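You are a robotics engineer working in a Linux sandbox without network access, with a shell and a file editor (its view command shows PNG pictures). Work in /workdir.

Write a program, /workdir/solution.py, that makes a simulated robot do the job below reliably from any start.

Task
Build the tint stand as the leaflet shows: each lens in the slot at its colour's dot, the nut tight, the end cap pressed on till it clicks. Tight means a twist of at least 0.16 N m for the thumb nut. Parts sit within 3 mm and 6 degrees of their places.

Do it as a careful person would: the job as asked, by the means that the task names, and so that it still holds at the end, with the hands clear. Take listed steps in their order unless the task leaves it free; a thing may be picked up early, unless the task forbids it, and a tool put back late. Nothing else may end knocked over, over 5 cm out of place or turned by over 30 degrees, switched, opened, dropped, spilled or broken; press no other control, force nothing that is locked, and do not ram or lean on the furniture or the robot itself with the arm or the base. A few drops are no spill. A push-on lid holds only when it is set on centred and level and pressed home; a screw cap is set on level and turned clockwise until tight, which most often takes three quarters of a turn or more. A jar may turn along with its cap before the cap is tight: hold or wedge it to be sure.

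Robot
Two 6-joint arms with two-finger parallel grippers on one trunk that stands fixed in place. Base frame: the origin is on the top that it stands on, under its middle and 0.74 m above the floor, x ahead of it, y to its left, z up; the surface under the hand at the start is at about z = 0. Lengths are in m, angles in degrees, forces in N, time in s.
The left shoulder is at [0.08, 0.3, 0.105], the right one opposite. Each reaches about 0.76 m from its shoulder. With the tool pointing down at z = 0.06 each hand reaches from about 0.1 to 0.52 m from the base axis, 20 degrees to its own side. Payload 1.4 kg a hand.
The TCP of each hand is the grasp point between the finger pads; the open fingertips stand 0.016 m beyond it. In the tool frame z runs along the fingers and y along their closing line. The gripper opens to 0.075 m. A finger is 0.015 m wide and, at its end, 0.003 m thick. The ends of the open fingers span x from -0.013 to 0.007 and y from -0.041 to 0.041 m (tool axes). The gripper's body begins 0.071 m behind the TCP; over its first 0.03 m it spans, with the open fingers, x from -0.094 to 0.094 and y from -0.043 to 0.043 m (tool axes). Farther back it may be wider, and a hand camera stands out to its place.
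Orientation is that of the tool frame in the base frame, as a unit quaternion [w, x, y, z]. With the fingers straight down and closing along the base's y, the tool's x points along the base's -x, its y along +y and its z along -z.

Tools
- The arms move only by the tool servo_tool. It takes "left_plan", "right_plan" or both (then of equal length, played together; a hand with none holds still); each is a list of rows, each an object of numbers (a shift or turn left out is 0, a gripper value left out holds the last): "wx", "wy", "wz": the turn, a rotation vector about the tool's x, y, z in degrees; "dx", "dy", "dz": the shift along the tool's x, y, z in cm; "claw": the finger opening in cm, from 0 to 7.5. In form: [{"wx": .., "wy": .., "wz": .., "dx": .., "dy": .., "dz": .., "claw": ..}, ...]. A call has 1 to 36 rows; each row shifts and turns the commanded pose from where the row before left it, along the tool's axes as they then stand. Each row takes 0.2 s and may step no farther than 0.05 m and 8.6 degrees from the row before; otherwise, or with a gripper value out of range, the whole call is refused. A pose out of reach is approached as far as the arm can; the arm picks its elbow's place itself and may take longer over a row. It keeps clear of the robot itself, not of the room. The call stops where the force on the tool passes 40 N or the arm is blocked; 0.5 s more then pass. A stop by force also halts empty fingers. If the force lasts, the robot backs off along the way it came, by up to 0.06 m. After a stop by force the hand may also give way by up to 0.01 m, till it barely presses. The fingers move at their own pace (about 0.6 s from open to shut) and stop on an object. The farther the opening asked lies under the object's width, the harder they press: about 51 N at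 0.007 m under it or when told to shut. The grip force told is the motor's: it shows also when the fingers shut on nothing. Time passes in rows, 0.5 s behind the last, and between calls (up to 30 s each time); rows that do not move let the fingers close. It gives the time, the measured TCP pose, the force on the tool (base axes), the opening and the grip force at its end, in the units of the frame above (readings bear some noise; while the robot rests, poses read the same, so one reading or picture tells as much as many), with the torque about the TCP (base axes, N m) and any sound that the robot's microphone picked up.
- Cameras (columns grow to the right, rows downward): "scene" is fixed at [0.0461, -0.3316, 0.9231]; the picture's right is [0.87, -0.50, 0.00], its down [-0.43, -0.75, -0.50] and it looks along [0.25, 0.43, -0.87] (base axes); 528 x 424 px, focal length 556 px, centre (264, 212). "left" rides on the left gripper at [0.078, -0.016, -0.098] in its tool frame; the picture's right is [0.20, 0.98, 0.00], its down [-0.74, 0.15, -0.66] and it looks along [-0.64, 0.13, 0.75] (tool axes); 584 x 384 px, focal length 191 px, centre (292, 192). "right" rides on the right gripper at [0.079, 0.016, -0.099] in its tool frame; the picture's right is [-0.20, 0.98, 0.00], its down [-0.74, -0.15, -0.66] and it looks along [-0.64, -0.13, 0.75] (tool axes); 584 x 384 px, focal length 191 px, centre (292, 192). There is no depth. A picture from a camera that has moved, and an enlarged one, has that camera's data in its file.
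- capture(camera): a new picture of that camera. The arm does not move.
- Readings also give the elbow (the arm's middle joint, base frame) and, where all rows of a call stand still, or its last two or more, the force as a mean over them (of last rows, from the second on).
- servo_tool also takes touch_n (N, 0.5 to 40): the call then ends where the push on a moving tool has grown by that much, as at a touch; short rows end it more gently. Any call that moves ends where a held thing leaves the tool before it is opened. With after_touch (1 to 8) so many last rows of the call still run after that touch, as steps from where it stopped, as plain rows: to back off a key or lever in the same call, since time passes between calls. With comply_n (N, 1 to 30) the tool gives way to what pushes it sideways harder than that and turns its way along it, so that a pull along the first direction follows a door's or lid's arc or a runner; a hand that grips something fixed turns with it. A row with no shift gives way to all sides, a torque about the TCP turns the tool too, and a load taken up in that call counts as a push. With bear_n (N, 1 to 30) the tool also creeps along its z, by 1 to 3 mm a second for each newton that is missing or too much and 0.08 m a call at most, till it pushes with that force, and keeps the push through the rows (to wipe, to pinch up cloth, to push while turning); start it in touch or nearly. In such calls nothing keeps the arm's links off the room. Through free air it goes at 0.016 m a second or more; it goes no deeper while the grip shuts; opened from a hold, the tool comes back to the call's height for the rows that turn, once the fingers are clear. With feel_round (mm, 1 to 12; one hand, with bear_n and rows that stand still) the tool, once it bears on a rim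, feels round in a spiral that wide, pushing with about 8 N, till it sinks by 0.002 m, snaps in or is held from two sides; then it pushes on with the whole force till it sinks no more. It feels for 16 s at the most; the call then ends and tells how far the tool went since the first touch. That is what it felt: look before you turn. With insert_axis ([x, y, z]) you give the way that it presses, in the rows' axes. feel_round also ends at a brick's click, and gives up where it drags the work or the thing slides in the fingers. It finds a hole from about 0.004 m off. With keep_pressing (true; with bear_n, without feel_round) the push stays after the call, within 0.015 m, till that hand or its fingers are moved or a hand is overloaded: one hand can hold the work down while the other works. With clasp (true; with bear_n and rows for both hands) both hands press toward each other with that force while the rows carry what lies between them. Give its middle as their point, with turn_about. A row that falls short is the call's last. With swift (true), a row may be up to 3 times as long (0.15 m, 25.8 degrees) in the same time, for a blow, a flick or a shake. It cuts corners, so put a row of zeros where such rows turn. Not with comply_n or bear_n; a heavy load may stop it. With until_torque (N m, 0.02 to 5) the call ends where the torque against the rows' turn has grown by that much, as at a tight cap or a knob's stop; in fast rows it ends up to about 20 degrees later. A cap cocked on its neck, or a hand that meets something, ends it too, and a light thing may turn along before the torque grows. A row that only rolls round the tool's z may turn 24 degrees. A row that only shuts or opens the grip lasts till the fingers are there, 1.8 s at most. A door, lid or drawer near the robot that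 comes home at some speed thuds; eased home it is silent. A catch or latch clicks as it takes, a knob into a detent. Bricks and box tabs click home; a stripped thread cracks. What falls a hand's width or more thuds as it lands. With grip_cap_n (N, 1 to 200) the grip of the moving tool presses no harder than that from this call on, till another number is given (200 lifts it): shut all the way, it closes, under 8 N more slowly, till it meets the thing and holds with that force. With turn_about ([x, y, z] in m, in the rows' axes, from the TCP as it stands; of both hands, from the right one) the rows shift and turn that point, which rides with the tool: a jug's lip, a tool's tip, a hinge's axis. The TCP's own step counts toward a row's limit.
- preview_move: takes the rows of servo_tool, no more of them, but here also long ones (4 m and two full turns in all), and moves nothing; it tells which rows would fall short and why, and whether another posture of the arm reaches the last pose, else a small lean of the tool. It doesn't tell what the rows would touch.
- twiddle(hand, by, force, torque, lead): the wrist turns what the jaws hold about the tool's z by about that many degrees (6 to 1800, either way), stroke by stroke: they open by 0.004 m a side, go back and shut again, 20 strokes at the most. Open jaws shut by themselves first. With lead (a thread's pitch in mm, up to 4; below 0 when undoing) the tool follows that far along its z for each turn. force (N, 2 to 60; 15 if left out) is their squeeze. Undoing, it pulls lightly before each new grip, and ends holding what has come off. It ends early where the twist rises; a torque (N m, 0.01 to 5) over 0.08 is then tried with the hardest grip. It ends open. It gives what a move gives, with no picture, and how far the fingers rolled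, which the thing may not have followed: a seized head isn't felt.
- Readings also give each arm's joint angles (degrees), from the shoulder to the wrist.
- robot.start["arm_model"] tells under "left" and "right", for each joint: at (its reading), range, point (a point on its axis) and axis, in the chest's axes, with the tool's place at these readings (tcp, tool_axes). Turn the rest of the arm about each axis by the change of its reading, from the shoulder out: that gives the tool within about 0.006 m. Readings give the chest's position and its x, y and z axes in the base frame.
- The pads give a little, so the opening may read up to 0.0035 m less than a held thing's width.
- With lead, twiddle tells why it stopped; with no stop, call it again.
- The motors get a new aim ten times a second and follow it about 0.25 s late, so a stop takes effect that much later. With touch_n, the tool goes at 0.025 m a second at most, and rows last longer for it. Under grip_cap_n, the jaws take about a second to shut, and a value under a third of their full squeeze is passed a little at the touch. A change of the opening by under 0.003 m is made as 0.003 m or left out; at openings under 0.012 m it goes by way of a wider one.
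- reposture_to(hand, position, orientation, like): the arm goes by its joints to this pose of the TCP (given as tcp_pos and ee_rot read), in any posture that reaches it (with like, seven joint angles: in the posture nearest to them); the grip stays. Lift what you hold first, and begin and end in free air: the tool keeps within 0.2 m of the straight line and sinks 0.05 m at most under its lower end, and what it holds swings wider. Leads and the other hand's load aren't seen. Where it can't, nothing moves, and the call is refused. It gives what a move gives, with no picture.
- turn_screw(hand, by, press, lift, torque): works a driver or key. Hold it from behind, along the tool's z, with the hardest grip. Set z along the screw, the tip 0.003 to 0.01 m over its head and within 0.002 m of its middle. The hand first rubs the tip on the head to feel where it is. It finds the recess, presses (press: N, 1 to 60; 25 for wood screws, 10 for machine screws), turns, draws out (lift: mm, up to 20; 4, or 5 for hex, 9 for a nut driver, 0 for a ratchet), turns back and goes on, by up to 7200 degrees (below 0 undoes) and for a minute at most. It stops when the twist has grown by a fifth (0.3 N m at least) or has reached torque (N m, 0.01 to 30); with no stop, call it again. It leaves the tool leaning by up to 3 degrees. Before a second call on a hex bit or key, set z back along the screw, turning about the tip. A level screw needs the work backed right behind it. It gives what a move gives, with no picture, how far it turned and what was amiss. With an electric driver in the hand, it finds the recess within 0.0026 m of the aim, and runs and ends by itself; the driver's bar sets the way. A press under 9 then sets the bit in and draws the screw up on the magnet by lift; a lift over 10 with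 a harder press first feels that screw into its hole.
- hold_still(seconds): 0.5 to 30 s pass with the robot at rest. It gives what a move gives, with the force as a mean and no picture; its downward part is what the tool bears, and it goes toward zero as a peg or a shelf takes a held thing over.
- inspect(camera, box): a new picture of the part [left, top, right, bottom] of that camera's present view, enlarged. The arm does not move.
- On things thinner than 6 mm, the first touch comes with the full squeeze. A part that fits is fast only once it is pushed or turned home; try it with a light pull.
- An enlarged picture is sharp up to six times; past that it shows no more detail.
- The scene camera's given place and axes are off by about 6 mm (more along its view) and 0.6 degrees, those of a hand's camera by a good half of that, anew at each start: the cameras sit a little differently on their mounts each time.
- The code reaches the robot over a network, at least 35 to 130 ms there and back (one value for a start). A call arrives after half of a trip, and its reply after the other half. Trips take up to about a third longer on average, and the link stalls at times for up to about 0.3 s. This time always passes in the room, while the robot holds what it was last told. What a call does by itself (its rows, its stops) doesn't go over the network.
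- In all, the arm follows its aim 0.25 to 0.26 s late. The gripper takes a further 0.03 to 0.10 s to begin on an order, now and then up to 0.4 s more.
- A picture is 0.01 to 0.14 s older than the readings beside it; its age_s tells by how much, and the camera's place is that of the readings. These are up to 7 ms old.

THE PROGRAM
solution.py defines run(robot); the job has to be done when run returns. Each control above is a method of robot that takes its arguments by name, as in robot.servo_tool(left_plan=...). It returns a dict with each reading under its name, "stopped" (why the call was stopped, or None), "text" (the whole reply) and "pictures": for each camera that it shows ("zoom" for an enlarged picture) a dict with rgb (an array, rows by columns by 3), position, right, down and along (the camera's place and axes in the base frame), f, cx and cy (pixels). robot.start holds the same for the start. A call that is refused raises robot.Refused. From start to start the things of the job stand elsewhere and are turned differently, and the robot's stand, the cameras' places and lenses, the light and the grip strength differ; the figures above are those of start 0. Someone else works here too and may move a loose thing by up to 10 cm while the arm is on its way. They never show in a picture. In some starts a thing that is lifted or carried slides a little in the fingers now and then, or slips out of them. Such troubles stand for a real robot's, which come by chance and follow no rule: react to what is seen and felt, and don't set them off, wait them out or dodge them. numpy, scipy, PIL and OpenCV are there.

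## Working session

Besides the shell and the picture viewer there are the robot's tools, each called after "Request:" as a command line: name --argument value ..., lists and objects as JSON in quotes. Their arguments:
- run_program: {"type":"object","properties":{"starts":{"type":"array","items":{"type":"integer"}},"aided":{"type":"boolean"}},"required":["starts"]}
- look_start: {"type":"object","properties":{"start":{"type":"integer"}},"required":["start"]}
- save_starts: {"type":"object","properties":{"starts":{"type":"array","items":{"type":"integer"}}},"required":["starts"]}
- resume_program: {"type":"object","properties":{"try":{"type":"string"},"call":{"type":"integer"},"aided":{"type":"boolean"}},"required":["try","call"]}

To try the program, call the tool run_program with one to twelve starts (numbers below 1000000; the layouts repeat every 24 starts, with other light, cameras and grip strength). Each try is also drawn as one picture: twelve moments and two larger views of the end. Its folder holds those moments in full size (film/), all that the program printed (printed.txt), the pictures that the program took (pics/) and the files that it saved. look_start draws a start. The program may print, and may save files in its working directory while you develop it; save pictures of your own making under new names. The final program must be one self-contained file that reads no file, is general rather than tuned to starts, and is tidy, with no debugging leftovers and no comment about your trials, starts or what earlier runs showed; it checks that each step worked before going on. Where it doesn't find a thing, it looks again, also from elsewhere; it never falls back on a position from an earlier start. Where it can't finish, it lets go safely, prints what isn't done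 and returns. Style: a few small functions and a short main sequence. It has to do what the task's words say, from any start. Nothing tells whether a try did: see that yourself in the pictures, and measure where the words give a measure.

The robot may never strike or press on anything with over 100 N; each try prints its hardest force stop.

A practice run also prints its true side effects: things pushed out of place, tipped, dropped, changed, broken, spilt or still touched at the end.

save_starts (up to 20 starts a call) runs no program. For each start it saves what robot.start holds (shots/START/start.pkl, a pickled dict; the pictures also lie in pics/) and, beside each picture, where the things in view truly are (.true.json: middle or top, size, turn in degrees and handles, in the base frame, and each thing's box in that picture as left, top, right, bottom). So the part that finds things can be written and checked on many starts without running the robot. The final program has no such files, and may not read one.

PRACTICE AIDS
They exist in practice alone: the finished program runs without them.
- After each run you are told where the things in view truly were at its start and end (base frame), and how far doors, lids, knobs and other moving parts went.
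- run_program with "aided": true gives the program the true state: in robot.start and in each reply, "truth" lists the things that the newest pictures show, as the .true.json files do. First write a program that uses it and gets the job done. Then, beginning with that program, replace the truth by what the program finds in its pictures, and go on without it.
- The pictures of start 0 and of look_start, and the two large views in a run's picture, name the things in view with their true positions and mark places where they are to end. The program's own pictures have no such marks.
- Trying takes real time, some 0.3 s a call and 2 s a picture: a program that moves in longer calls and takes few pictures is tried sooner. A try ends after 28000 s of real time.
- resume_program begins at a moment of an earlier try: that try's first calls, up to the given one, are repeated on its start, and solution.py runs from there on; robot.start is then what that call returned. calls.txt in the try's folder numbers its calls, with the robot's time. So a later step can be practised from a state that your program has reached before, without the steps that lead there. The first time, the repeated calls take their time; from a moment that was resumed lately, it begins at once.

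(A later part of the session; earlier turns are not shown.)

View /tmp/w.png

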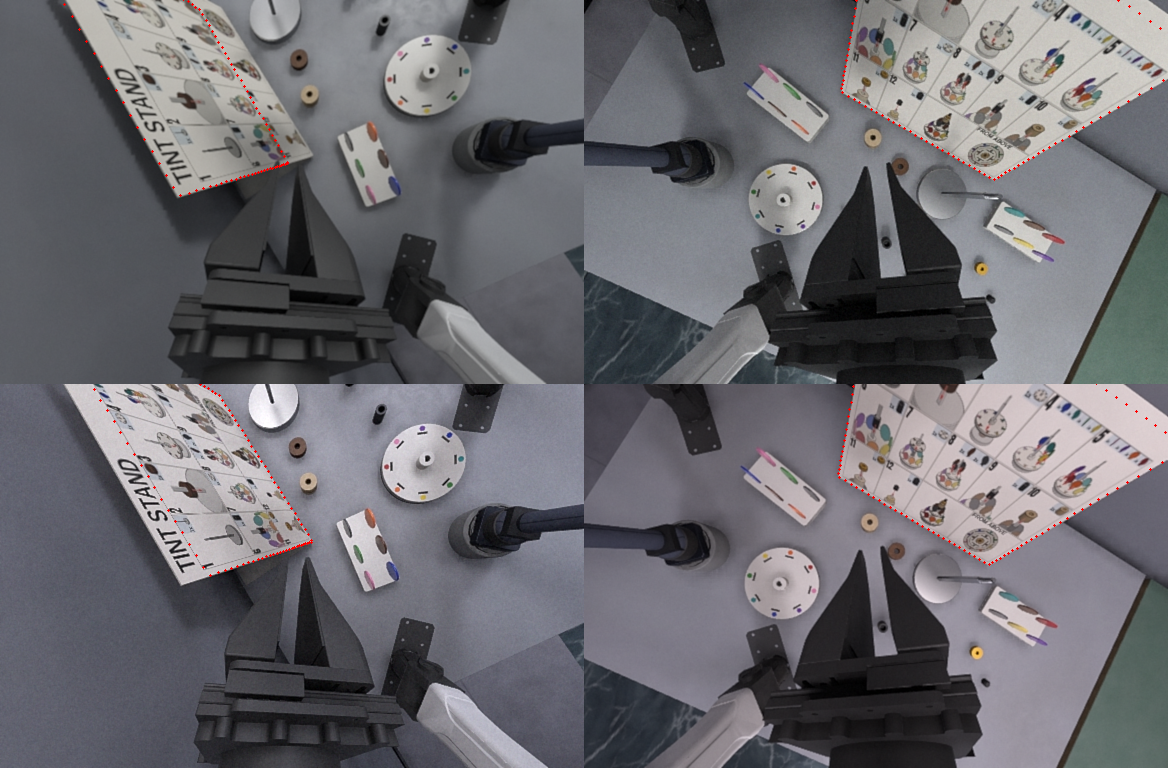

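```bash
cd /workdir && wc -l src/*.py && cat src/k_main.py
```

```text
   249 src/a_base.py
   159 src/b_arm.py
   180 src/c_move.py
   242 src/d_see.py
   228 src/e_find.py
   117 src/f_plan.py
   200 src/g_handle.py
   283 src/h_build.py
   179 src/i_fallen.py
   165 src/j_lens.py
   102 src/k_main.py
  2104 total


# ---------------------------------------------------------------- the job

LEAFLET = [(set_up_stand, "stand"), (thread, "collar"), (thread, "large tier"),
           *[(seat_lens, colour) for colour in ("blue", "teal", "green", "yellow", "pink", "purple", "orange", "red")],
           (thread, "spacer"), (thread, "small tier"),
           *[(seat_lens, colour) for colour in ("brown", "brown", "grey", "grey")],
           (thread, "spacer"), (thread, "drum"), (screw_on, "nut"), (press_on, "cap")]


def over_spindle(scene, point):
    return scene.stand.known() and norm((point - origin(scene.stand.pose()))[:2]) < 0.015


def withdraw(scene, arm):
    """Takes a hand clear of whatever it was working on."""
    part = arm.held
    if not arm.empty():
        threaded = part is not scene.stand and over_spindle(scene, origin(part.pose()))
        arm.step(before=shift(z=max(STUD_TOP + 0.01 - height_of(scene, part), 0) if threaded else 0.015))
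        return
    if part:
        part.lose()
        arm.held = None
    if origin(arm.pose())[2] < 0.22:
        arm.grip(min(arm.width + 0.01, 0.075))
        arm.step(after=shift(z=-0.04))


def check_stand(scene):
    """Looks where the stand is now, in ever wider circles, and whether a lost part has run down its spindle."""
    stand = scene.stand
    for doubt in 1, 8, 25:
        scene.belief.loosen(stand.slot, doubt * NUDGED)
        around = apply(stand.pose(), rod(0.08 + 0.003 * doubt, 0, STUD_TOP).corners)
        if any(look_twice(scene, *spindle(scene)[2::-1], around=around)):
            break
    for part in missing(scene):
        if part.kind != "lens" and over_spindle(scene, part.lost_at):
            scene.belief.put(part, stand, shift(z=ON_STUD.get(part.kind) or seat_of(scene, part)), spread(0.3, 2, 1, 3))
            if not look_twice(scene, part)[0]:
                part.lose()


def clear_hands(scene, keep=()):
    """Sets down what the hands hold, unless it is of a kind to keep, and parks the arms, as far as that works."""
    for arm in scene.arms:
        with suppress(Trouble):
            withdraw(scene, arm)
            if arm.held and arm.held.kind not in keep:
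                put_aside(scene, arm)
    for arm in scene.arms:
        with suppress(Trouble):
            park(scene, arm)


def recover(scene):
    """Frees the hands and finds again what has been lost."""
    clear_hands(scene, keep=["lens"])
    if any(arm.held and arm.empty() or arm.held is scene.stand for arm in scene.arms):
        raise Trouble("cannot free the hands")
    if scene.stand.shape is SHAPES["keyed stand"]:
        check_stand(scene)
    survey(scene)
    for lens in scene.all("lens"):
        if not lens.known():
            find_lens(scene, lens)


def get_ready(scene):
    wake(scene)
    survey(scene, thorough=True)
    name_lenses(scene)


def persist(scene, step, *parts):
    """Tries a step, and again after tidying up, a few times."""
    for scene.troubles in range(12):
        try:
            if scene.troubles:
                recover(scene)
            return step(scene, *parts)
        except Trouble as trouble:
            note("!! trouble", trouble)
            reason = trouble
    raise Trouble(reason)


def run(robot):
    scene, done = Scene(robot), []
    try:
        persist(scene, get_ready)
        for step, name in LEAFLET:
            part = next(thing for thing in scene.things if name in (thing.kind, thing.colour) and thing not in done)
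            persist(scene, step, part)
            done.append(part)
            note("DONE", part, scene, done)
        print("The tint stand is built.")
    except Trouble as trouble:
        clear_hands(scene)
        print(f"Stopped: {trouble}. Not done: {', '.join(name for _, name in LEAFLET[len(done):])}.")
```

```bash
cd /workdir && cat src/j_lens.py src/g_handle.py
```

```text
# ---------------------------------------------------------------- lenses

LENS_GRASPS = turn("z", [[0], [180]]) @ grasps(SHAPES["lens"], 0, np.array([28, 14, 35, 42, 0, 54, -14]))
SWAYS, RELEASE = np.array([0, -5, 5]), 0.0135
TIER_SEATS = {"large tier": 0.028, "small tier": 0.086}
DIPS = [(9.5, 7.5), (-9.5, 7.5), (9.5, 3), (-9.5, 3), (9.5, -2), (-9.5, -2)]


def leaning(slot, dip, share, along, across, height):
    """A lens over its slot (in mm), leaning by a share of a dip: to one end of its tab and outward."""
    (pitch, roll), inward = dip, np.sign(inv(slot)[..., 1, 3])
    corner = shift(0.009 * np.sign(pitch))
    lean = corner @ turn("y", share * pitch) @ turn("x", share * inward * roll) @ inv(corner)
    return slot @ shift(np.sign(pitch) * along * MM, -np.sign(roll) * inward * across * MM, height * MM) @ lean


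def free_slots(scene, lens):
    """The tier that a lens belongs to and the poses in it that are still open to the lens."""
    tier = next(tier for tier in scene.all(*DOTS) if lens.colour in DOTS[tier.kind])
    taken = [origin(other.place) for other in scene.children(tier) if other is not lens]
    return tier, np.array([slot for slot in slot_places(tier, lens.colour) if all(norm(origin(slot) - spot) > 0.01 for spot in taken)])


def rate_slots(scene, arm, lens, holds):
    """How well the arm can seat a lens: by grasp, dip and free slot."""
    tier, slots = free_slots(scene, lens)
    base = tier.pose() if tier.parent is scene.stand else scene.stand.pose() @ shift(z=TIER_SEATS[tier.kind])
    dipped = base @ np.array([leaning(slots, dip, 1, 0, 0, 10) for dip in DIPS]) @ holds[:, None, None]
    seated = np.broadcast_to(base @ slots @ holds[:, None, None], dipped.shape)
    others = [thing for thing in stack(scene) if thing not in (tier, lens)]
    return rate_tools(scene, arm, lens, [dipped, seated], [tier], others) + np.array(DIPS)[:, 1:] / 5


def rate_leans(scene, lens):
    """How well a lens can be seated with the usual grasps: by arm, side and lean."""
    scores = np.array([rate_slots(scene, arm, lens, LENS_GRASPS[0]).max((1, 2)) for arm in scene.arms])
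    return (scores - 0.2 * np.arange(scores.shape[1]))[:, None].repeat(2, 1)


def rate_picks(scene, lens, sway=HERE):
    """How well a lens can be picked with the usual grasps: by arm, side and lean."""
    return np.array([rate_tools(scene, arm, lens, [lens.seat() @ sway @ LENS_GRASPS], [lens.parent]) for arm in scene.arms])


def picks_at(scene, rack, place):
    """How well each lens of a rack could be picked if that stood at another place."""
    before, rack.place = rack.place, place @ inv(rack.pose()) @ rack.place
    others = solids_of(thing for thing in scene.found() if thing.root() is not rack)
    free = all(rack.shape.solids[0].gap(solid, inv(place) @ pose) > 0.005 for solid, pose, _ in others)
    scores = np.array([rate_picks(scene, lens) if free else np.full((2, *LENS_GRASPS.shape[:2]), -np.inf) for lens in scene.children(rack)])
    rack.place = before
    return scores


def draw_rack(scene, rack):
    """Where some lenses of a rack are out of reach, slides it a little by one that is not."""
    lenses = scene.children(rack)
    merits, now = np.array([rate_leans(scene, lens) for lens in lenses]), np.array([rate_picks(scene, lens) for lens in lenses])
    worth = lambda picks: np.maximum((picks + merits).max((1, 2, 3)), -30)
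    if worth(now).min() > -30:
        return
    rack.home = rack.pose() if rack.home is None else rack.home
    places = rack.home @ (turn("z", AZIMUTHS[::4]) @ shift(0.036) @ turn("z", -AZIMUTHS[::4]))[:, None] @ turn("z", np.arange(-20, 21, 10))
    places = places.reshape(-1, 4, 4)
    then = np.array([picks_at(scene, rack, place) for place in places])
    gains = np.array([worth(picks).sum() - worth(now).sum() for picks in then])
    scores = np.where(gains > 15, gains, -np.inf)[:, None, None, None, None] + now + then
    note("draw", worth(now).round(1), gains.max().round(1), scores.max().round(1))
    if scores.max() > -np.inf:
        p, k, a, *g = best_of(scores, "draw the rack")
        arm, move = scene.arms[a], places[p] @ inv(rack.pose())
        note("draw", lenses[k], arm.name, g, origin(places[p]) - origin(rack.pose()), bearing(move), worth(then[p]).round(1))
        take_hold(scene, arm, lenses[k], LENS_GRASPS[tuple(g)])
        arm.push(*shift(z=0.002) @ np.array([HERE, move]) @ arm.pose())
        scene.belief.put(rack, None, places[p], spread(3, 0.2, 0.1, 3))
        let_go(arm, lenses[k])
        confirm(scene, arm, rack)
        park(scene, arm)


def fetch_lens(scene, lens):
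    """Picks a lens, if possible with the arm, from the side and at the lean that suit one of its slots too.

    A lens has play in its rack, so a hand at the end of its reach may sway it a little."""
    if lens.parent in scene.all("rack"):
        draw_rack(scene, lens.parent)
    scores = np.array([rate_picks(scene, lens, turn("x", sway)) - abs(sway) / 4 for sway in SWAYS]) + np.maximum(rate_leans(scene, lens), -30)
    if scores.max() == -np.inf:
        return pick_anyhow(scene, lens)
    s, a, *g = best_of(scores, f"move the {lens}")
    note("lens choice", a, g[1], SWAYS[s], scores.max().round(1))
    pick(scene, scene.arms[a], lens, LENS_GRASPS[tuple(g)], turn("x", SWAYS[s]))


def choose_slot(scene, lens):
    """Gives the tier, the slot and the dips that suit the held lens, after passing it between the hands if need be."""
    tier, slots = free_slots(scene, lens)
    for _ in range(4):
        arm, grasp, lens.shape = lens.parent, inv(lens.pose()) @ lens.parent.pose(), SHAPES["lens"]
        scores = rate_slots(scene, arm, lens, grasp[None])[0]
        if abs(grasp[1, 1]) > 0.9 and grasp[2, 2] < -0.5 and scores.max() > -np.inf:
            k = scores.max(0).argmax()
            return tier, slots[k], [DIPS[d] for d in np.argsort(-scores[:, k])[:2] if scores[d, k] > -np.inf]
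        hand_over(scene, lens, np.vstack(LENS_GRASPS), rate_leans(scene, lens)[int(arm is scene.arms[0])].ravel())
    raise Trouble(f"no pose to seat the {lens}")


def slips_in(scene, arm, tier, slot, dip, attempt):
    """Dips a corner of the tab into the slot, feels for its wall and its end, rights the lens and pushes it home.

    Lifts it again if it stayed out."""
    lens, aim = arm.held, slot @ shift(*scene.random.normal(0, 0.15 * attempt * MM, 2), -0.4 * (attempt // 2) * MM)
    scene.belief.loosen(tier.slot, spread(0.2, 0.1, 0.2, 1.5))
    line_up(scene, arm, tier, leaning(aim, dip, 1, -2.5, -1.2, 15), apply(slot, lens.shape.corners))
    steps = [(1, -2.5, -1.2, 8.3), (1, -2.5, 1.4, 8.3), (1, -1.5, 0, 8), (1, 2.5, 0, 8), (0.6, 2, 0, 4.5), (0, 0, 0, 0)]
    arm.push(*[arm.tool_for(tier.pose() @ leaning(aim, dip, *step)) for step in steps], stride=0.002)
    scene.belief.loosen(tier.slot, spread(0.2, 0.3, 0.5, 1.5))
    scene.belief.loosen(arm.wobble, 2 * WOBBLE)
    look_twice(scene, tier, lens, around=apply(lens.pose(), lens.shape.corners))
    inside = origin(inv(tier.pose() @ slot) @ lens.pose())[2] < 2.5 * MM
    note("PECK", dip, untwist(inv(tier.pose() @ slot) @ lens.pose()) * np.repeat([1000, 1 / DEG], 3), arm.reply[arm.name + "_wrist_force"])
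    if not inside:
        arm.push(arm.tool_for(tier.pose() @ slot @ shift(z=0.018)))
    scene.belief.loosen(arm.wobble, 2 * WOBBLE)
    return inside


def square_tier(scene, arm, tier):
    """Turns a tier, by the held lens in its slot, back to the middle of its play on the shaft."""
    for _ in range(3):
        stand = scene.stand.pose()
        back = turn("z", -bearing(inv(stand) @ tier.pose()))
        note("square", bearing(back))
        if abs(bearing(back)) < 1.4:
            return
        arm.step(before=stand @ back @ inv(stand))
        scene.belief.put(tier, scene.stand, lambda x: back @ tier.place @ twist(x[..., tier.slot]), SPUN * (1 + abs(bearing(back)) / 4))
        look_twice(scene, tier, around=apply(arm.held.pose(), arm.held.shape.corners))


def seat_lens(scene, lens):
    """Takes a lens to the slot at its colour's dot."""
    lens.shape = SHAPES["lens"]
    if lens.parent not in scene.arms:
        fetch_lens(scene, lens)
    tier, slot, dips = choose_slot(scene, lens)
    arm = lens.parent
    note("lens choice dips", dips)
    travel(scene, arm, arm.reading(arm.tool_for(tier.pose() @ leaning(slot, dips[0], 1, -2.5, 0, 26))))
    if not any(slips_in(scene, arm, tier, slot, dips[n % len(dips)], n) for n in range(6)):
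        raise Trouble(f"the {lens} does not go into its slot")
    square_tier(scene, arm, tier)
    scene.belief.put(lens, tier, slot, SEATED)
    let_go(arm, lens, RELEASE)
    seen = look_twice(scene, tier, lens, around=apply(lens.pose(), lens.shape.corners))[1]
    park(scene, arm)
    if seen < SURE and look_twice(scene, lens)[0] < SURE:
        lens.lose()
        raise Trouble(f"the {lens} is not seen in its slot")
    off = untwist(inv(tier.pose() @ slot) @ lens.pose())
    note("SEATED", seen, off * np.repeat([1000, 1 / DEG], 3))
    if norm(off[:3]) > 2.5 * MM or norm(off[3:]) > 8 * DEG:
        raise Trouble(f"the {lens} does not sit right")


# ---------------------------------------------------------------- looking round, picking up, setting down

LOOKOUTS = [(45, -35, 105), (-5, -35, 105), (-5, 35, -105), (20, -15, 80), (-25, -30, 85), (15, 20, -85)]
LIFT = shift(z=0.028)


def wake(scene):
    """Lifts the hands off the table and finds how their cameras sit."""
    for arm in scene.arms:
        x, y, _ = origin(arm.pose())
        lifted = shift(x, y, 0.28) @ turn("z", arm.q[0]) @ turn("y", -30) @ turn("z", arm.q[5]) @ FLIP
        arm.play(glide(arm.side, arm.q, arm.reading(lifted)))
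        park(scene, arm)
        for width in 0.075, 0.035:
            arm.grip(width)
            calibrate_mount(scene, arm)


def missing(scene):
    return [thing for thing in scene.things if (not thing.tint.any() if thing.kind == "lens" else not thing.known())]


def survey(scene, thorough=False):
    """Looks from high up, and again from elsewhere, until everything is found; first inward, where no wall can be."""
    rounds = [LOOKOUTS[1:2]] * (not scene.leaflet.known()) + [LOOKOUTS[:3], LOOKOUTS[3:], LOOKOUTS]
    for (count, lookouts), arm in product(enumerate(rounds, 3 - len(rounds)), scene.arms):
        wanted = lambda: missing(scene) or thorough and count <= 0
        if not wanted():
            return
        arm.grip(0.013)
        for lookout in lookouts:
            if wanted():
                rise(scene, arm, lookout + scene.random.normal(0, 3 * max(count, 0), 3))
                scan(scene, arm)
        park(scene, arm)
    if missing(scene):
        raise Trouble("cannot find the " + ", ".join(map(str, missing(scene))))


def look(scene, arm, *things, around=None):
    """Takes one enlarged picture and fits these things to it: the quality, False or None (hidden) for each."""
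    around = np.vstack([apply(thing.pose(), thing.shape.corners) for thing in things]) if around is None else around
    picture = scene.zoom(arm, around)
    return [scene.track(picture, thing) for thing in things]


def look_twice(scene, *things, around=None):
    """Looks with both cameras; gives for each thing the quality of the better fit, 0 where it is not found in place."""
    return [max(a or 0, b or 0) for a, b in zip(*[look(scene, arm, *things, around=around) for arm in scene.arms])]


def confirm(scene, arm, thing):
    """Refines where a thing is; a loose one that has gone from there counts as lost."""
    root = thing if thing.root() in scene.arms else thing.root()
    if look(scene, arm, root) == [False]:
        if root.parent is None and root.shape is not SHAPES["keyed stand"]:
            root.lose()
        raise Trouble(f"the {root} is not where it was")
    if thing is not root:
        look(scene, arm, thing)


def opening(thing):
    return min(thing.shape.width + (0.014 if thing.kind == "lens" else 0.026), 0.075)


def rate_tools(scene, arm, thing, exact, spared=(), grazed=()):
    """How well the arm can take some poses and grip or release a thing at the last, with the ways there and up."""
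    last, back = exact[-1], thing.shape.back
    return rate(scene, arm, exact, [last @ (back + HERE) / 2, last @ back, LIFT @ last], opening(thing), [thing, *spared], grazed)


def take_hold(scene, arm, thing, grasp):
    """Grips a thing with the tool at this pose in its frame."""
    arm.grip(opening(thing))
    travel(scene, arm, arm.reading(thing.seat() @ grasp @ thing.shape.back))
    for back in 0.02, 0:
        before = origin(thing.pose())
        confirm(scene, arm, thing)
        if norm(origin(thing.pose()) - before) > 0.02:
            raise Trouble(f"the {thing} has moved")
        arm.reach(thing.seat() @ grasp @ shift(z=-back), within=0.002)
    arm.grip(0)
    if abs(arm.width - thing.shape.width + MM) > 0.0024:
        let_go(arm, thing)
        if thing.kind == "lens" and thing.parent not in scene.arms and scene.troubles:
            thing.lose()
        raise Trouble(f"missed the {thing}")


def pick(scene, arm, thing, grasp, sway=HERE):
    """Grips a thing, and lifts it a little or has the other hand let go of it."""
    giver = thing.parent
    take_hold(scene, arm, thing, sway @ grasp)
    scene.belief.put(thing, arm, inv(grasp), np.zeros(6))
    scene.belief.loosen(thing.slot, scene.play(thing))
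    arm.held, arm.held_width = thing, arm.width
    if giver in scene.arms:
        let_go(giver, thing, giver.width + 0.012)
        park(scene, giver)
    else:
        arm.reach(LIFT @ arm.pose(), 0.01, 0.005)
    check_hold(scene, arm)


def check_hold(scene, arm):
    """Measures how the held thing sits in the fingers."""
    if arm.empty() or look(scene, arm, arm.held) == [False]:
        raise Trouble(f"the {arm.held} does not sit right in the hand")


def let_go(arm, thing, width=None):
    arm.held = None
    arm.grip(width or opening(thing))
    arm.step(after=thing.shape.back)
    arm.rebase()


def plan(scene, thing, places, yaws, leans, spared=()):
    """The arm, the grasp and the yaw that suit both where a round thing is and the places it has to pass."""
    poses, scores = [grasps(thing.shape, AZIMUTHS, lean + scene.random.normal(0, min(scene.troubles, 3) * (len(leans) > 1))) for lean in leans], []
    steps = np.round((AZIMUTHS[:, None] + yaws + 180) / 7.5).astype(int) % len(AZIMUTHS)
    for arm, k in product(scene.arms, range(len(leans))):
        placing = rate_tools(scene, arm, thing, [place @ poses[k] for place in places], spared)
        scores.append(rate_tools(scene, arm, thing, [thing.pose() @ poses[k]])[:, None] + placing[steps] - 0.2 * k)
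        if thing.shape is SHAPES["keyed stand"]:
            scores[-1][abs(np.sin(AZIMUTHS * DEG)) > 0.4] = -np.inf
        if thing.kind in DOTS:
            scores[-1] -= (yaws / 70) ** 2
    a, k, g, y = best_of(np.reshape(scores, (2, len(leans), *steps.shape)), f"move the {thing}")
    return scene.arms[a], poses[k][g], turn("z", yaws[y])


def touch_down(arm, place, step=3 * MM):
    """Lowers the held thing from over a place until it rests on something."""
    for depth in np.arange(0, 0.016, step):
        if arm.push(arm.tool_for(shift(z=-depth) @ place), stride=0.003)[2] < -1.2 * MM:
            return


def carry_to(scene, thing, place, yaws=AZIMUTHS):
    """Moves a thing to a place on the table, where it may be turned by any of these yaws."""
    choices = (yaws, LEANS[:1] if thing is scene.stand else LEANS) if upright(thing) else (np.zeros(1), SIDEWAYS)
    arm, grasp, turned = plan(scene, thing, [shift(z=0.01) @ place, place], *choices)
    pick(scene, arm, thing, grasp)
    set_down(scene, arm, place @ turned)
    park(scene, arm)


def set_down(scene, arm, place):
    """Puts the held thing on the table at this pose."""
    def resting(x):
        pose = thing.pose(x)
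        return shift(pose[..., 0, 3], pose[..., 1, 3]) @ turn("z", bearing(pose @ inv(place))) @ shift(*-place[:2, 3]) @ place
    thing = arm.held
    travel(scene, arm, arm.reading(arm.tool_for(shift(z=0.03) @ place)))
    check_hold(scene, arm)
    arm.reach(arm.tool_for(shift(z=0.008) @ place), 0.01, 0.0015)
    touch_down(arm, place)
    scene.belief.put(thing, None, resting, spread(3, 0.2, 0.1, 3))
    let_go(arm, thing)
    confirm(scene, arm, thing)


def put_aside(scene, arm):
    """Stands the held part on the table or, where the hand cannot, lays it down as it sits in the fingers."""
    part = arm.held
    scene.belief.loosen(part.slot, scene.play(part))
    look_twice(scene, part)
    places = (shift(*scene.station) if part is scene.stand else vacant_place(scene, part)) @ turn("z", AZIMUTHS)
    scores = rate_tools(scene, arm, part, [arm.tool_for(places)])
    if scores.max() > -np.inf:
        return set_down(scene, arm, places[scores.argmax()])
    tools = shift(z=0.025) @ places[0] @ grasps(part.shape, AZIMUTHS)
    travel(scene, arm, arm.reading(tools[best_of(rate_tools(scene, arm, part, [tools]), f"put the {part} down")]))
    touch_down(arm, shift(z=0.002 - min(apply(part.pose(), part.shape.corners)[:, 2].min(), 0.025)) @ part.pose())
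    part.lose()
    let_go(arm, part)


def free_gap(spots, solids):
    """For each spot on the table, the room left to some solids."""
    return np.min([solid.heights(apply(inv(pose), level(spots, 0.006))).max(1) for solid, pose in solids], 0)


def vacant_place(scene, part):
    """A free place near a part and well away from the station, turned toward its arm as the stand is or lying across."""
    spots, size, (x, y, _) = grid((0.16, -0.52), (0.46, 0.53), 0.02), part.shape.radius, origin(part.pose())
    others = [pair for thing in scene.found() if thing is not part for pair in thing.solids()[:1]] + scene.fixtures()
    room = np.minimum(free_gap(spots, others + scene.border(BRINK)), norm(spots - scene.station, axis=1) - 0.11) - size
    base = origin(arm_base(part.parent.side if part.parent in scene.arms else np.sign(y)))[:2]
    awkward = np.maximum(abs(norm(spots - base, axis=1) - 0.29) - 0.05, 0) + (spots[:, 1] * base[1] < 0)
    score = np.minimum(room, 0.06) + 3 * np.minimum(room - 0.015, 0) - 0.05 * norm(spots - [x, y], axis=1) - 0.5 * awkward
    spot = spots[(score + scene.random.normal(0, 0.004 * scene.troubles, len(spots))).argmax()]
    outward, to_station = np.angle(([spot, scene.station] - base) @ [1, 1j], True)
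    if part.parent is None and not upright(part):
        return shift(*spot) @ turn("z", outward + scene.random.choice([-80, 80])) @ part.shape.on_side
    return shift(*spot) @ turn("z", bearing(scene.stand.pose()) + outward - to_station)
```

```bash
cd /workdir && cat src/h_build.py src/i_fallen.py
```

```text
# ---------------------------------------------------------------- parts that go on the spindle

STUD = np.array([[0, 0, SHOULDER - 0.015], [0, 0, STUD_TOP]])
LOWEST_TIP = 0.124
ON_STUD, PITCH = {"nut": 0.178, "cap": 0.189}, 1.25 * MM
FIRM_TWIST, LEAST_TWIST = 0.34, 0.28  # as read, which is with up to 0.12 N m of the wrist's friction


def facing(scene, arm):
    """The azimuth, in the stand's frame, at which an arm points straight at the stand."""
    x, y, _ = -origin(inv(scene.stand.pose()) @ arm_base(arm.side))
    return np.arctan2(y, x) / DEG


def flat_votes(picture, stand, yaws):
    """How well the upright edges of the shaft show for each direction of its flat."""
    shape, nudges, votes = SHAPES["keyed stand"], shift(np.linspace(-1.2, 1.2, 13) * MM), []
    for pose in inv(picture.arm.camera()) @ stand.pose() @ turn("z", yaws):
        eye = origin(inv(pose))[None]
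        edges = shape.edges(eye)
        edges = edges[(edges[:, 2] > 0.14) & (abs(edges[:, 5]) > 0.9)]
        edges = edges[~shape.solids[1].hides(edges[:, :3], eye, -0.15 * MM)]
        votes.append((picture.support(moved(nudges @ pose, edges), 1.2) - 0.4).sum(1).max())
    return np.array(votes)


def find_flat(scene):
    """Looks at the shaft from six sides to tell which way its flat faces."""
    stand, yaws, votes = scene.stand, np.arange(0, 360, 4), 0
    for arm in scene.arms:
        arm.grip(0.075)
        for aside in -35, 0, 35:
            travel(scene, arm, arm.reading(stand.pose() @ grasps(stand.shape, facing(scene, arm) + aside) @ shift(z=-0.075)))
            confirm(scene, arm, stand)
            votes = votes + flat_votes(scene.zoom(arm, apply(stand.pose(), STUD), 0.005), stand, yaws)
        park(scene, arm)
    note("flat lead", votes.max() - votes[abs((yaws - yaws[votes.argmax()] + 180) % 360 - 180) > 15].max())
    scene.belief.put(stand, None, lambda x: stand.pose(x) @ turn("z", yaws[votes.argmax()]), spread(0.5, 0, 0, 2))
    stand.shape = SHAPES["keyed stand"]


def clear_station(scene):
    """Chooses a spot for the stand that both arms reach well, and moves off the parts that are in the way."""
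    spots, parts = grid((0.225, -0.13), (0.321, 0.131), 0.005), scene.all(*DOTS, *SMALL_TONES)
    blocking = np.array([(free_gap(spots, part.solids()[:1]) < (0.078 if part.kind in ("collar", "large tier") else 0.115))
                         | (free_gap(STATION[None] / 2, part.solids()[:1]) < 0.03) for part in parts])
    cramped = np.maximum(0.13 - free_gap(spots, [thing.solids()[0] for thing in scene.all("rack", "leaflet")]), 0)
    away = norm(spots - STATION, axis=1)
    best = (blocking.sum(0) + 100 * cramped + 40 * away + 3 * (away > 0.032)).argmin()
    scene.station = spots[best]
    note("station", spots[best], cramped[best], [str(p) for p, b in zip(parts, blocking[:, best]) if b])
    for part in compress(parts, blocking[:, best]):
        carry_to(scene, part, vacant_place(scene, part))


def set_up_stand(scene, stand):
    """Puts the stand between the arms, squarely turned, so that they reach every slot."""
    clear_station(scene)
    astray = lambda: norm(origin(stand.pose())[:2] - scene.station)
    for tolerance in 5, 6.5, 8, 10:
        keyed = stand.shape is SHAPES["keyed stand"]
        if keyed or astray() > 0.03:
            carry_to(scene, stand, shift(*scene.station), np.arange(-180, 180, 90) if keyed else AZIMUTHS)
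        find_flat(scene)
        note("stand at", origin(stand.pose()), bearing(stand.pose()))
        if astray() < 0.008 and abs((bearing(stand.pose()) + 45) % 90 - 45) < tolerance:
            return
    raise Trouble("the stand does not stay squarely")


def spindle(scene):
    """The stand and the parts threaded on it."""
    return [scene.stand, *scene.children(scene.stand)]


def stack(scene):
    return [thing for thing in scene.found() if thing.root() is scene.stand]


def height_of(scene, part):
    return origin(inv(scene.stand.pose()) @ part.pose())[2]


def seat_of(scene, part):
    """The height at which a part rests on those threaded before it."""
    return PLATE + sum(round(other.shape.height, 3) for other in scene.children(scene.stand) if other is not part)


def fetch_part(scene, part, places, yaws):
    """Picks a part with an arm that can take it to these places, after moving it to where one can."""
    for relays_left in 2, 1, 0:
        try:
            arm, grasp, _ = plan(scene, part, places, yaws, LEANS[:1] if upright(part) else SIDEWAYS, spindle(scene))
            break
        except Trouble:
            if not relays_left:
                raise
            carry_to(scene, part, vacant_place(scene, part))
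    pick(scene, arm, part, grasp)


def bring_over_stud(scene, part, lowest):
    """Takes a part to above the stud; gives the arm and the part's turn in the stand's frame."""
    places = [scene.stand.pose() @ shift(z=z) for z in (STUD_TOP + 0.012, lowest)]
    yaws = np.zeros(1) if part.kind in DOTS else AZIMUTHS
    if part.parent not in scene.arms:
        fetch_part(scene, part, places, yaws)
    arm, turns = part.parent, turn("z", yaws)
    scores = rate_tools(scene, arm, part, [arm.tool_for(place @ turns) for place in places], spindle(scene))
    turned = turns[best_of(scores, f"bring the {part} over the stud")]
    travel(scene, arm, arm.reading(arm.tool_for(places[0] @ turned)))
    return arm, turned


def line_up(scene, arm, base, place, marks):
    """Brings the held part to a place in the frame of a base, looking with both cameras at it and at marks of the base."""
    part = arm.held
    scene.belief.loosen(part.slot, scene.play(part) / 2)
    for _ in range(4):
        around = np.r_[apply(base.pose(), marks), apply(part.pose(), part.shape.corners)]
        seen = [look(scene, eye, base, part, around=around) for eye in (arm, scene.other(arm))]
        if not all(any(results) for results in zip(*seen)):
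            check_hold(scene, arm)
            confirm(scene, scene.other(arm), base)
        off = norm(origin(base.pose() @ place) - origin(part.pose()))
        note("line up", (untwist(inv(base.pose() @ place) @ part.pose()) * np.repeat([1000, 1 / DEG], 3)).round(1))
        arm.reach(arm.tool_for(base.pose() @ place), 0.008, 0.8 * MM)
        if off < 0.004:
            return


def goes_down(scene, arm, place, depth):
    """Lowers the held part from a place in the stand's frame; goes back up if that is blocked."""
    start = scene.stand.pose() @ place
    short = arm.push(arm.tool_for(start), arm.tool_for(shift(z=-depth) @ start), stride=0.004)
    note("down", origin(place), short * 1000, arm.reply[arm.name + "_wrist_force"])
    if short[2] < -1.6 * MM:
        arm.push(arm.tool_for(start))
    return short[2] >= -1.6 * MM


def leave_on_spindle(scene, arm, part, place, doubt):
    """Lets go of a part and checks that it has come to this place in the stand's frame."""
    scene.belief.put(part, scene.stand, place, doubt)
    scene.belief.loosen(scene.stand.slot, NUDGED / 2)
    let_go(arm, part)
    seen = look_twice(scene, part)
    park(scene, arm)
    if not any(seen + look_twice(scene, part)):
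        part.lose()
        raise Trouble(f"the {part} is not seen on its seat")


def thread(scene, part):
    """Slides a part onto the spindle, as far as the hand can go with it, and lets it run down to its seat."""
    stand, seat = scene.stand, seat_of(scene, part)
    if part.parent is stand:
        return
    lens_tops = [height_of(scene, lens) + lens.shape.height + 0.009 for lens in scene.all("lens") if lens.root() is stand]
    lowest = max(max([LOWEST_TIP, *lens_tops]) - part.shape.grip, seat + 0.002)
    arm, turned = bring_over_stud(scene, part, lowest)
    aside = 1.3 * MM if part.kind in DOTS else 0
    for attempt in range(7):
        place = shift(*[aside, 0] + scene.random.normal(0, 0.3 * MM * attempt, 2), STUD_TOP + 0.005) @ turned
        line_up(scene, arm, stand, place, STUD)
        if goes_down(scene, arm, place, 0.014):
            break
    else:
        raise Trouble(f"the {part} does not go over the stud")
    arm.reach(arm.tool_for(stand.pose() @ shift(aside, 0, SHOULDER + 0.005) @ turned), 0.006, 0.002)
    for attempt in range(14):
        dither = twist(scene.random.normal(0, attempt % 5 * spread(0.25, 0, 0, 1.2)))
        if attempt in (5, 10):
            line_up(scene, arm, stand, shift(z=SHOULDER + 0.005) @ turned, STUD)
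        if goes_down(scene, arm, shift(z=SHOULDER + 0.004) @ dither @ turned, 0.012):
            break
    else:
        raise Trouble(f"the {part} does not go over the shaft")
    arm.push(arm.tool_for(stand.pose() @ shift(z=lowest) @ turned), stride=0.006)
    note("slid", height_of(scene, part) - lowest, arm.reply[arm.name + "_wrist_force"])
    leave_on_spindle(scene, arm, part, shift(z=seat) @ turned, spread(0.3, 0.3, 0.3, 3))


# ---------------------------------------------------------------- nut and cap

def press_onto_stud(scene, part, force):
    """Feels a close-fitting part onto the stud; gives the arm and whether it clicked."""
    stand, height = scene.stand, ON_STUD[part.kind]
    arm, turned = bring_over_stud(scene, part, height)
    hover = shift(z=STUD_TOP + 0.004) @ turned
    for _ in range(5):
        line_up(scene, arm, stand, hover, STUD)
        arm.push(arm.tool_for(stand.pose() @ shift(z=-0.003) @ hover), stride=0.004)
        heard = arm.feel_down(force, 4)
        scene.belief.loosen(arm.wobble, 2 * WOBBLE)
        look_twice(scene, stand, part, around=apply(stand.pose(), STUD))
        off = origin(inv(stand.pose()) @ part.pose()) - [0, 0, height]
        note("FELT", off * 1000, heard, arm.reply["stopped"])
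        if norm(off[:2]) < 0.005 and off[2] < 0.004:
            return arm, heard
        arm.push(arm.tool_for(shift(z=STUD_TOP + 0.004 - height - off[2]) @ part.pose()))
    raise Trouble(f"the {part} does not go onto the stud")


def grip_nut(scene, arm, nut, step):
    """Swings the open fingers back round the nut and grips it; gives the rows of a clockwise stroke."""
    azimuths = facing(scene, arm) + np.arange(54, -55, -step)
    sinking = height_of(scene, nut) + PITCH * (azimuths - azimuths[0]) / 360
    tools = scene.stand.pose() @ shift(z=sinking) @ grasps(nut.shape, azimuths)
    behind = -bearing(arm.pose() @ inv(tools[0]))
    back = azimuths[0] - behind * (1 - eased(abs(behind) / 7)[:, 0])
    arm.play(arm.reading(scene.stand.pose() @ shift(z=sinking[0]) @ grasps(nut.shape, back)))
    arm.rebase()
    arm.grip(0)
    if abs(arm.width - nut.shape.width + MM) > 0.003:
        raise Trouble("missed the nut")
    return arm.reading(tools[1:])


def stroke(scene, arm, nut, carefully):
    """Turns the nut by one stroke; tells whether it resisted or, when done carefully, whether it is tight."""
    rows, start, twists = grip_nut(scene, arm, nut, 3 if carefully else 6), arm.pose(), [0]
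    if carefully:
        for row in rows:
            arm.play(row[None])
            twists.append(arm.reply[arm.name + "_ft_torque"][2])
            if min(twists[-2:]) > FIRM_TWIST:
                break
        firm = np.minimum(twists[1:], twists[:-1]).max() > LEAST_TWIST
    else:
        firm = arm.play(rows, rest=1, until_torque=0.15)
    turned = -bearing(arm.pose() @ inv(start))
    note("stroke", firm, turned, arm.width, arm.reply[arm.name + "_ft_torque"], arm.reply[arm.name + "_wrist_force"], twists)
    arm.grip(0.04)
    scene.belief.put(nut, scene.stand, shift(z=height_of(scene, nut) - PITCH * turned / 360), spread(0.2, 0.7, 0.5, 0))
    scene.belief.loosen(scene.stand.slot, spread(0.4, 0, 0, 0.5))
    return firm


def reach_round(scene, part):
    """Brings the open fingers of the nearer hand round a part that sits on the stud."""
    arm = scene.nearest_arm(origin(part.pose()))
    tool = lambda: scene.stand.pose() @ shift(z=height_of(scene, part)) @ grasps(part.shape, facing(scene, arm))
    arm.grip(0.04)
    travel(scene, arm, arm.reading(tool() @ part.shape.back))
    look_twice(scene, scene.stand, part, around=apply(scene.stand.pose(), STUD))
    arm.reach(tool())
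    return arm


def screw_on(scene, nut):
    """Starts the nut on its thread and turns it down until it is tight on the drum."""
    if nut.parent is not scene.stand:
        arm, _ = press_onto_stud(scene, nut, 6)
        leave_on_spindle(scene, arm, nut, shift(z=ON_STUD["nut"]), spread(0.3, 2, 1, 0))
    arm = reach_round(scene, nut)
    for count in range(45):
        tight = stroke(scene, arm, nut, False) and stroke(scene, arm, nut, True)
        if tight or count % 3 == 0:
            look(scene, arm, nut)
            note("H", height_of(scene, nut))
        if tight:
            break
    let_go(arm, nut, 0.04)
    park(scene, arm)
    if not tight or height_of(scene, nut) > seat_of(scene, nut) + 0.0025:
        raise Trouble("the nut does not come down tight")


def press_on(scene, cap):
    """Presses the cap onto the stud until it clicks."""
    if cap.parent is scene.stand:
        arm, heard = reach_round(scene, cap), False
        arm.grip(0)
    else:
        arm, heard = press_onto_stud(scene, cap, 28)
    heard = arm.feel_down(30, 1) or heard or arm.feel_down(30, 2)
    leave_on_spindle(scene, arm, cap, shift(z=ON_STUD["cap"]), spread(0.3, 1.5, 1, 0))
    note("cap at", height_of(scene, cap), heard)
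    if not heard:
        raise Trouble("the cap did not click")


# ---------------------------------------------------------------- a lens that has fallen

WHITE = 0.37
OUTLINE = moved(turn("x", 90), trace(level(np.r_[np.roll(circle(0.021), -40, 0)[:41], oblong(-0.009, 0.009, -LENS_MIDDLE, -0.019)[[3, 0, 1, 2]]], 0)))


def likeness(picture, lens, table):
    """How much each pixel's colour is like that of a lens, from 0 to 1, given the table's colour."""
    tints, wanted = picture.tones - table - WHITE, np.array(TINTS[lens.colour])
    light, hue = tints.mean(2, keepdims=True), wanted - wanted.mean()
    strength = np.clip((tints - light) @ hue / (hue @ hue), 0.6, 1.8)[..., None]
    hue_miss = norm(tints - light - strength * hue, axis=2) / (0.12 + 0.2 * norm(hue))
    return np.exp(-hue_miss ** 2 - ((light[..., 0] - wanted.mean()) / (0.3 + 0.7 * norm(hue))) ** 2).astype(np.float32)


def surfaces(scene):
    """Points over the table, the racks and the tiers, as high as a lying and as a standing lens."""
    points = level(grid(*WORK_AREA, 0.005), 0.005)
    for thing in scene.all("rack") + scene.all(*DOTS):
        over = thing.shape.solids[0].heights(level(apply(inv(thing.pose()), points)[:, :2], 0.005)).max(1) < 0
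        points[over, 2] = origin(thing.pose())[2] + PLATE + 0.005
    return np.r_[points, points + [0, 0, 0.022]]


def colour_votes(scene, picture, lens, points):
    """How much of the lens's colour a picture shows at each point, where no known thing accounts for it."""
    arm = picture.arm
    arm.table = np.median(sample(picture.tones, open_table(scene, picture)[1]), axis=0)
    like = likeness(picture, lens, arm.table)
    patches = (cv2.GaussianBlur(like, (0, 0), 1.2) - 1.8 * cv2.GaussianBlur(like, (0, 0), 18))[..., None]
    votes = sample(patches, picture.pixels(apply(inv(arm.camera()), points)))[:, 0]
    votes[votes < 0.2] = 0
    votes[votes > 0] *= scene.in_sight(picture, points[votes > 0], scene.belief.mean)
    return votes


def colour_spots(scene, lens):
    """The few spots, likeliest first, where pictures from high up show the colour of a lens."""
    points, votes = surfaces(scene), 0
    for arm in scene.arms:
        arm.grip(0.013)
        for lookout in LOOKOUTS[:3] + LOOKOUTS[4:]:
            rise(scene, arm, lookout + scene.random.normal(0, 2 * scene.troubles, 3))
            votes = votes + colour_votes(scene, arm.picture(), lens, points)
        park(scene, arm)
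    best = np.argsort(-votes)[:1500]
    points, votes = points[best], votes[best]
    distances = norm(points[:, None] - points, axis=2)
    density = np.exp(-(distances / 0.02) ** 2) @ votes * np.exp(-norm(points - lens.lost_at, axis=1) / 0.25)
    for _ in range(3):
        note("spot", points[density.argmax()], density.max())
        yield points[density.argmax()]
        density[distances[density.argmax()] < 0.06] = 0


def outline_contrast(view, centres, reach):
    """How well the outline of a lens at these poses of its centre parts its colour from the rest of a view."""
    picture, camera, like = view
    pixels, normals = picture.project(moved(inv(camera) @ centres, OUTLINE))
    reach = reach * picture.f / norm(origin(centres[0]) - origin(camera))
    like = cv2.GaussianBlur(like, (0, 0), reach / 2)[..., None]
    return abs(((sample(like, pixels + reach * normals) - sample(like, pixels - reach * normals))[..., 0] * picture.inside(pixels)).mean(1))


def search_lens(scene, views, spot):
    """The pose of a lens near a spot that suits some views best."""
    best = shift(*spot + [0, 0, 0.008])[None]
    others = np.array([origin(thing.pose() @ CENTRE) for thing in scene.all("lens") if thing.known()])
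    for scale in np.geomspace(1, 0.03, 14):
        draws = np.repeat(best, 4000 // len(best), 0) @ twist(scene.random.normal(0, scale * spread(14, 14, 60, 60), (4000, 6)))
        draws[::3] = draws[::3] @ turn("y", scene.random.uniform(0, 360, len(draws[::3])))
        draws = np.r_[best, draws]
        score = sum(outline_contrast(view, draws, (2 + 6 * scale) * MM) for view in views)
        score -= norm(origin(draws)[:, None] - others, axis=2).min(1) < 0.012
        best = draws[np.argsort(100 * np.maximum(-apply(draws, OUTLINE[:, :3])[..., 2].min(1), 0) * (1 - scale) - score)[:40]]
    note("searched", score.max() / len(views), origin(best[0]))
    return best[0] @ inv(CENTRE)


def slot_places(tier, colour):
    """The poses, in a tier's frame, of a lens in the slots of this colour, either way round."""
    slots = spokes(tier.kind)[np.array(DOTS[tier.kind]) == colour] @ shift(SLOT_RADIUS[tier.kind], 0, PLATE - SLOT_DEPTH)
    return [slot @ turn("z", way) for slot in slots for way in (90, -90)]


def settle_lens(scene, picture, lens, pose):
    """Takes a lens to stand in a slot, if there is one at this pose and it fits there, or else to lie at the pose."""
    slots = list(product(scene.all("rack"), RACK_PLACES))
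    slots += [(tier, place) for tier in scene.all(*DOTS) for colour in DOTS[tier.kind] for place in slot_places(tier, colour)]
    holder, place = min(slots, key=lambda slot: norm(origin(slot[0].pose() @ slot[1] @ CENTRE - pose @ CENTRE)))
    if norm(origin(holder.pose() @ place @ CENTRE - pose @ CENTRE)) < 0.008:
        scene.belief.put(lens, holder, place, IN_HAND)
        if scene.observe(picture, lens, 0.75):
            return
    scene.belief.put(lens, None, pose, spread(1.5, 1.5, 3, 3))
    if not scene.observe(picture, lens, 0.55):
        lens.place = None


def examine(scene, lens, spot):
    """Looks closely at a spot from several sides; tells whether the lens lies there."""
    arm, views = scene.nearest_arm(spot), []
    arm.grip(0.075)
    x, y, _ = spot - origin(arm_base(arm.side))
    for aside in -70, 70, 0:
        azimuths = np.arctan2(y, x) / DEG + aside + np.arange(-45, 46, 15)
        tools = np.vstack([shift(*spot) @ grasps(SHAPES["lens"], azimuths, lean) @ shift(z=-0.05) for lean in (0, 15, 30, 45)])
        scores = rate(scene, arm, [tools], [], 0.075) - np.tile(abs(azimuths - azimuths[3]), 4) / 60
        if scores.max() > -np.inf:
            travel(scene, arm, arm.reading(tools[scores.argmax()]))
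            picture = scene.zoom(arm, spot[None], 0.06)
            views.append((picture, arm.camera(), likeness(picture, lens, arm.table)))
    if views:
        settle_lens(scene, picture, lens, search_lens(scene, views, spot))
    park(scene, arm)
    return lens.known()


def find_lens(scene, lens):
    if not any(examine(scene, lens, spot) for spot in colour_spots(scene, lens)):
        raise Trouble(f"cannot find the {lens}")


MEETING = np.array([0.33, 0, 0.26])


def odd_grasps():
    """Grasps of a lens from all sides, across its rim and across its faces, and how well they lead on to the usual ones."""
    rim, faces = SHAPES["lens by its rim"], SHAPES["lens"]
    across = [turn("x", side) @ grasps(rim, 90, lean) for side in (90, -90) for lean in (-20, 0, 20, 35)]
    edgewise = inv(CENTRE) @ shift(z=0.003) @ grasps(faces, np.array([0, 180]), 14)
    for shape, angles, poses in (rim, np.r_[-45:46:15, 135:226:15], across), (faces, AZIMUTHS[::2], edgewise):
        poses = (CENTRE @ turn("y", angles)[:, None] @ poses).reshape(-1, 4, 4)
        yield shape, poses, 3 * poses[:, 2, 2] - 2 * abs(poses[:, 2, 1]) if shape is rim else np.full(len(poses), -1)


def pick_anyhow(scene, lens):
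    """Picks a lens by whichever grasp is free."""
    grazed, choices = [thing for thing in scene.all("rack", "lens", "leaflet", *DOTS) if thing.known() and thing is not lens], []
    for arm, (lens.shape, poses, worths) in product(scene.arms, odd_grasps()):
        scores = rate_tools(scene, arm, lens, [lens.pose() @ poses], grazed=grazed) + worths / 2
        choices.append((scores.max(), arm, lens.shape, poses[scores.argmax()]))
    _, arm, lens.shape, grasp = choices[best_of([choice[0] for choice in choices], f"pick up the {lens}")[0]]
    note("anyhow", [round(c[0], 1) for c in choices], untwist(grasp))
    pick(scene, arm, lens, grasp)


def meeting_postures(scene, giver, taker, lens, poses):
    """For each grasp of the taker: the readings of both arms where they meet with most ease, and how much that is."""
    places = twist(np.c_[scene.random.normal(MEETING, 0.03, (6000, 3)), Rotation.random(6000, scene.random).as_rotvec()])
    giving = giver.exact_reading(giver.tool_for(places))
    fit = np.flatnonzero(giver.leeway(giving).min(1) > 15)
    fit = fit[clearance(giver, giving[fit], giver.width, obstacles(scene, giver) + [(TABLE, HERE, 0)]) > 0.025]
    taking = taker.exact_reading(places[fit, None, None] @ poses[:, None] @ [HERE, lens.shape.back])
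    ease = np.minimum(taker.leeway(taking).min((2, 3)), giver.leeway(giving[fit]).min(1)[:, None])
    best = ease.argmax(0)
    return zip(giving[fit[best]], taking[best, np.arange(len(poses))], ease.max(0))


def hand_over(scene, lens, wanted, merits):
    """Passes a held lens to the other hand: by one of the wanted grasps, or else by one that may lead there."""
    giver, taker, choices = lens.parent, scene.other(lens.parent), []
    still = solids_of(thing for thing in scene.found() if thing is not lens) + [(TABLE, HERE, 0)]
    offers = [(SHAPES["lens"], wanted, merits + 20), *odd_grasps()]
    for lens.shape, poses, worths in offers:
        for grasp, worth, (giving, taking, ease) in zip(poses, worths, meeting_postures(scene, giver, taker, lens, poses)):
            if worth > -np.inf and ease > 6:
                room = still + [(*pair, 0) for pair in giver.solids(giving, giver.width)]
                gap = min(*clearance(taker, taking, opening(lens), room), *clearance(taker, taking[:1], lens.shape.width, room))
                choices.append((worth + np.log(gap * min(ease, 20)) if gap > 1.5 * MM else -np.inf, lens.shape, grasp, giving))
        if any(choice[0] > 0 for choice in choices):
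            break
    _, lens.shape, grasp, giving = choices[best_of([choice[0] for choice in choices] + [-np.inf], f"pass on the {lens}")[0]]
    note("handing", giver.name, lens.shape.width, untwist(grasp), giving, max(c[0] for c in choices))
    travel(scene, giver, giving)
    check_hold(scene, giver)
    pick(scene, taker, lens, grasp)
```

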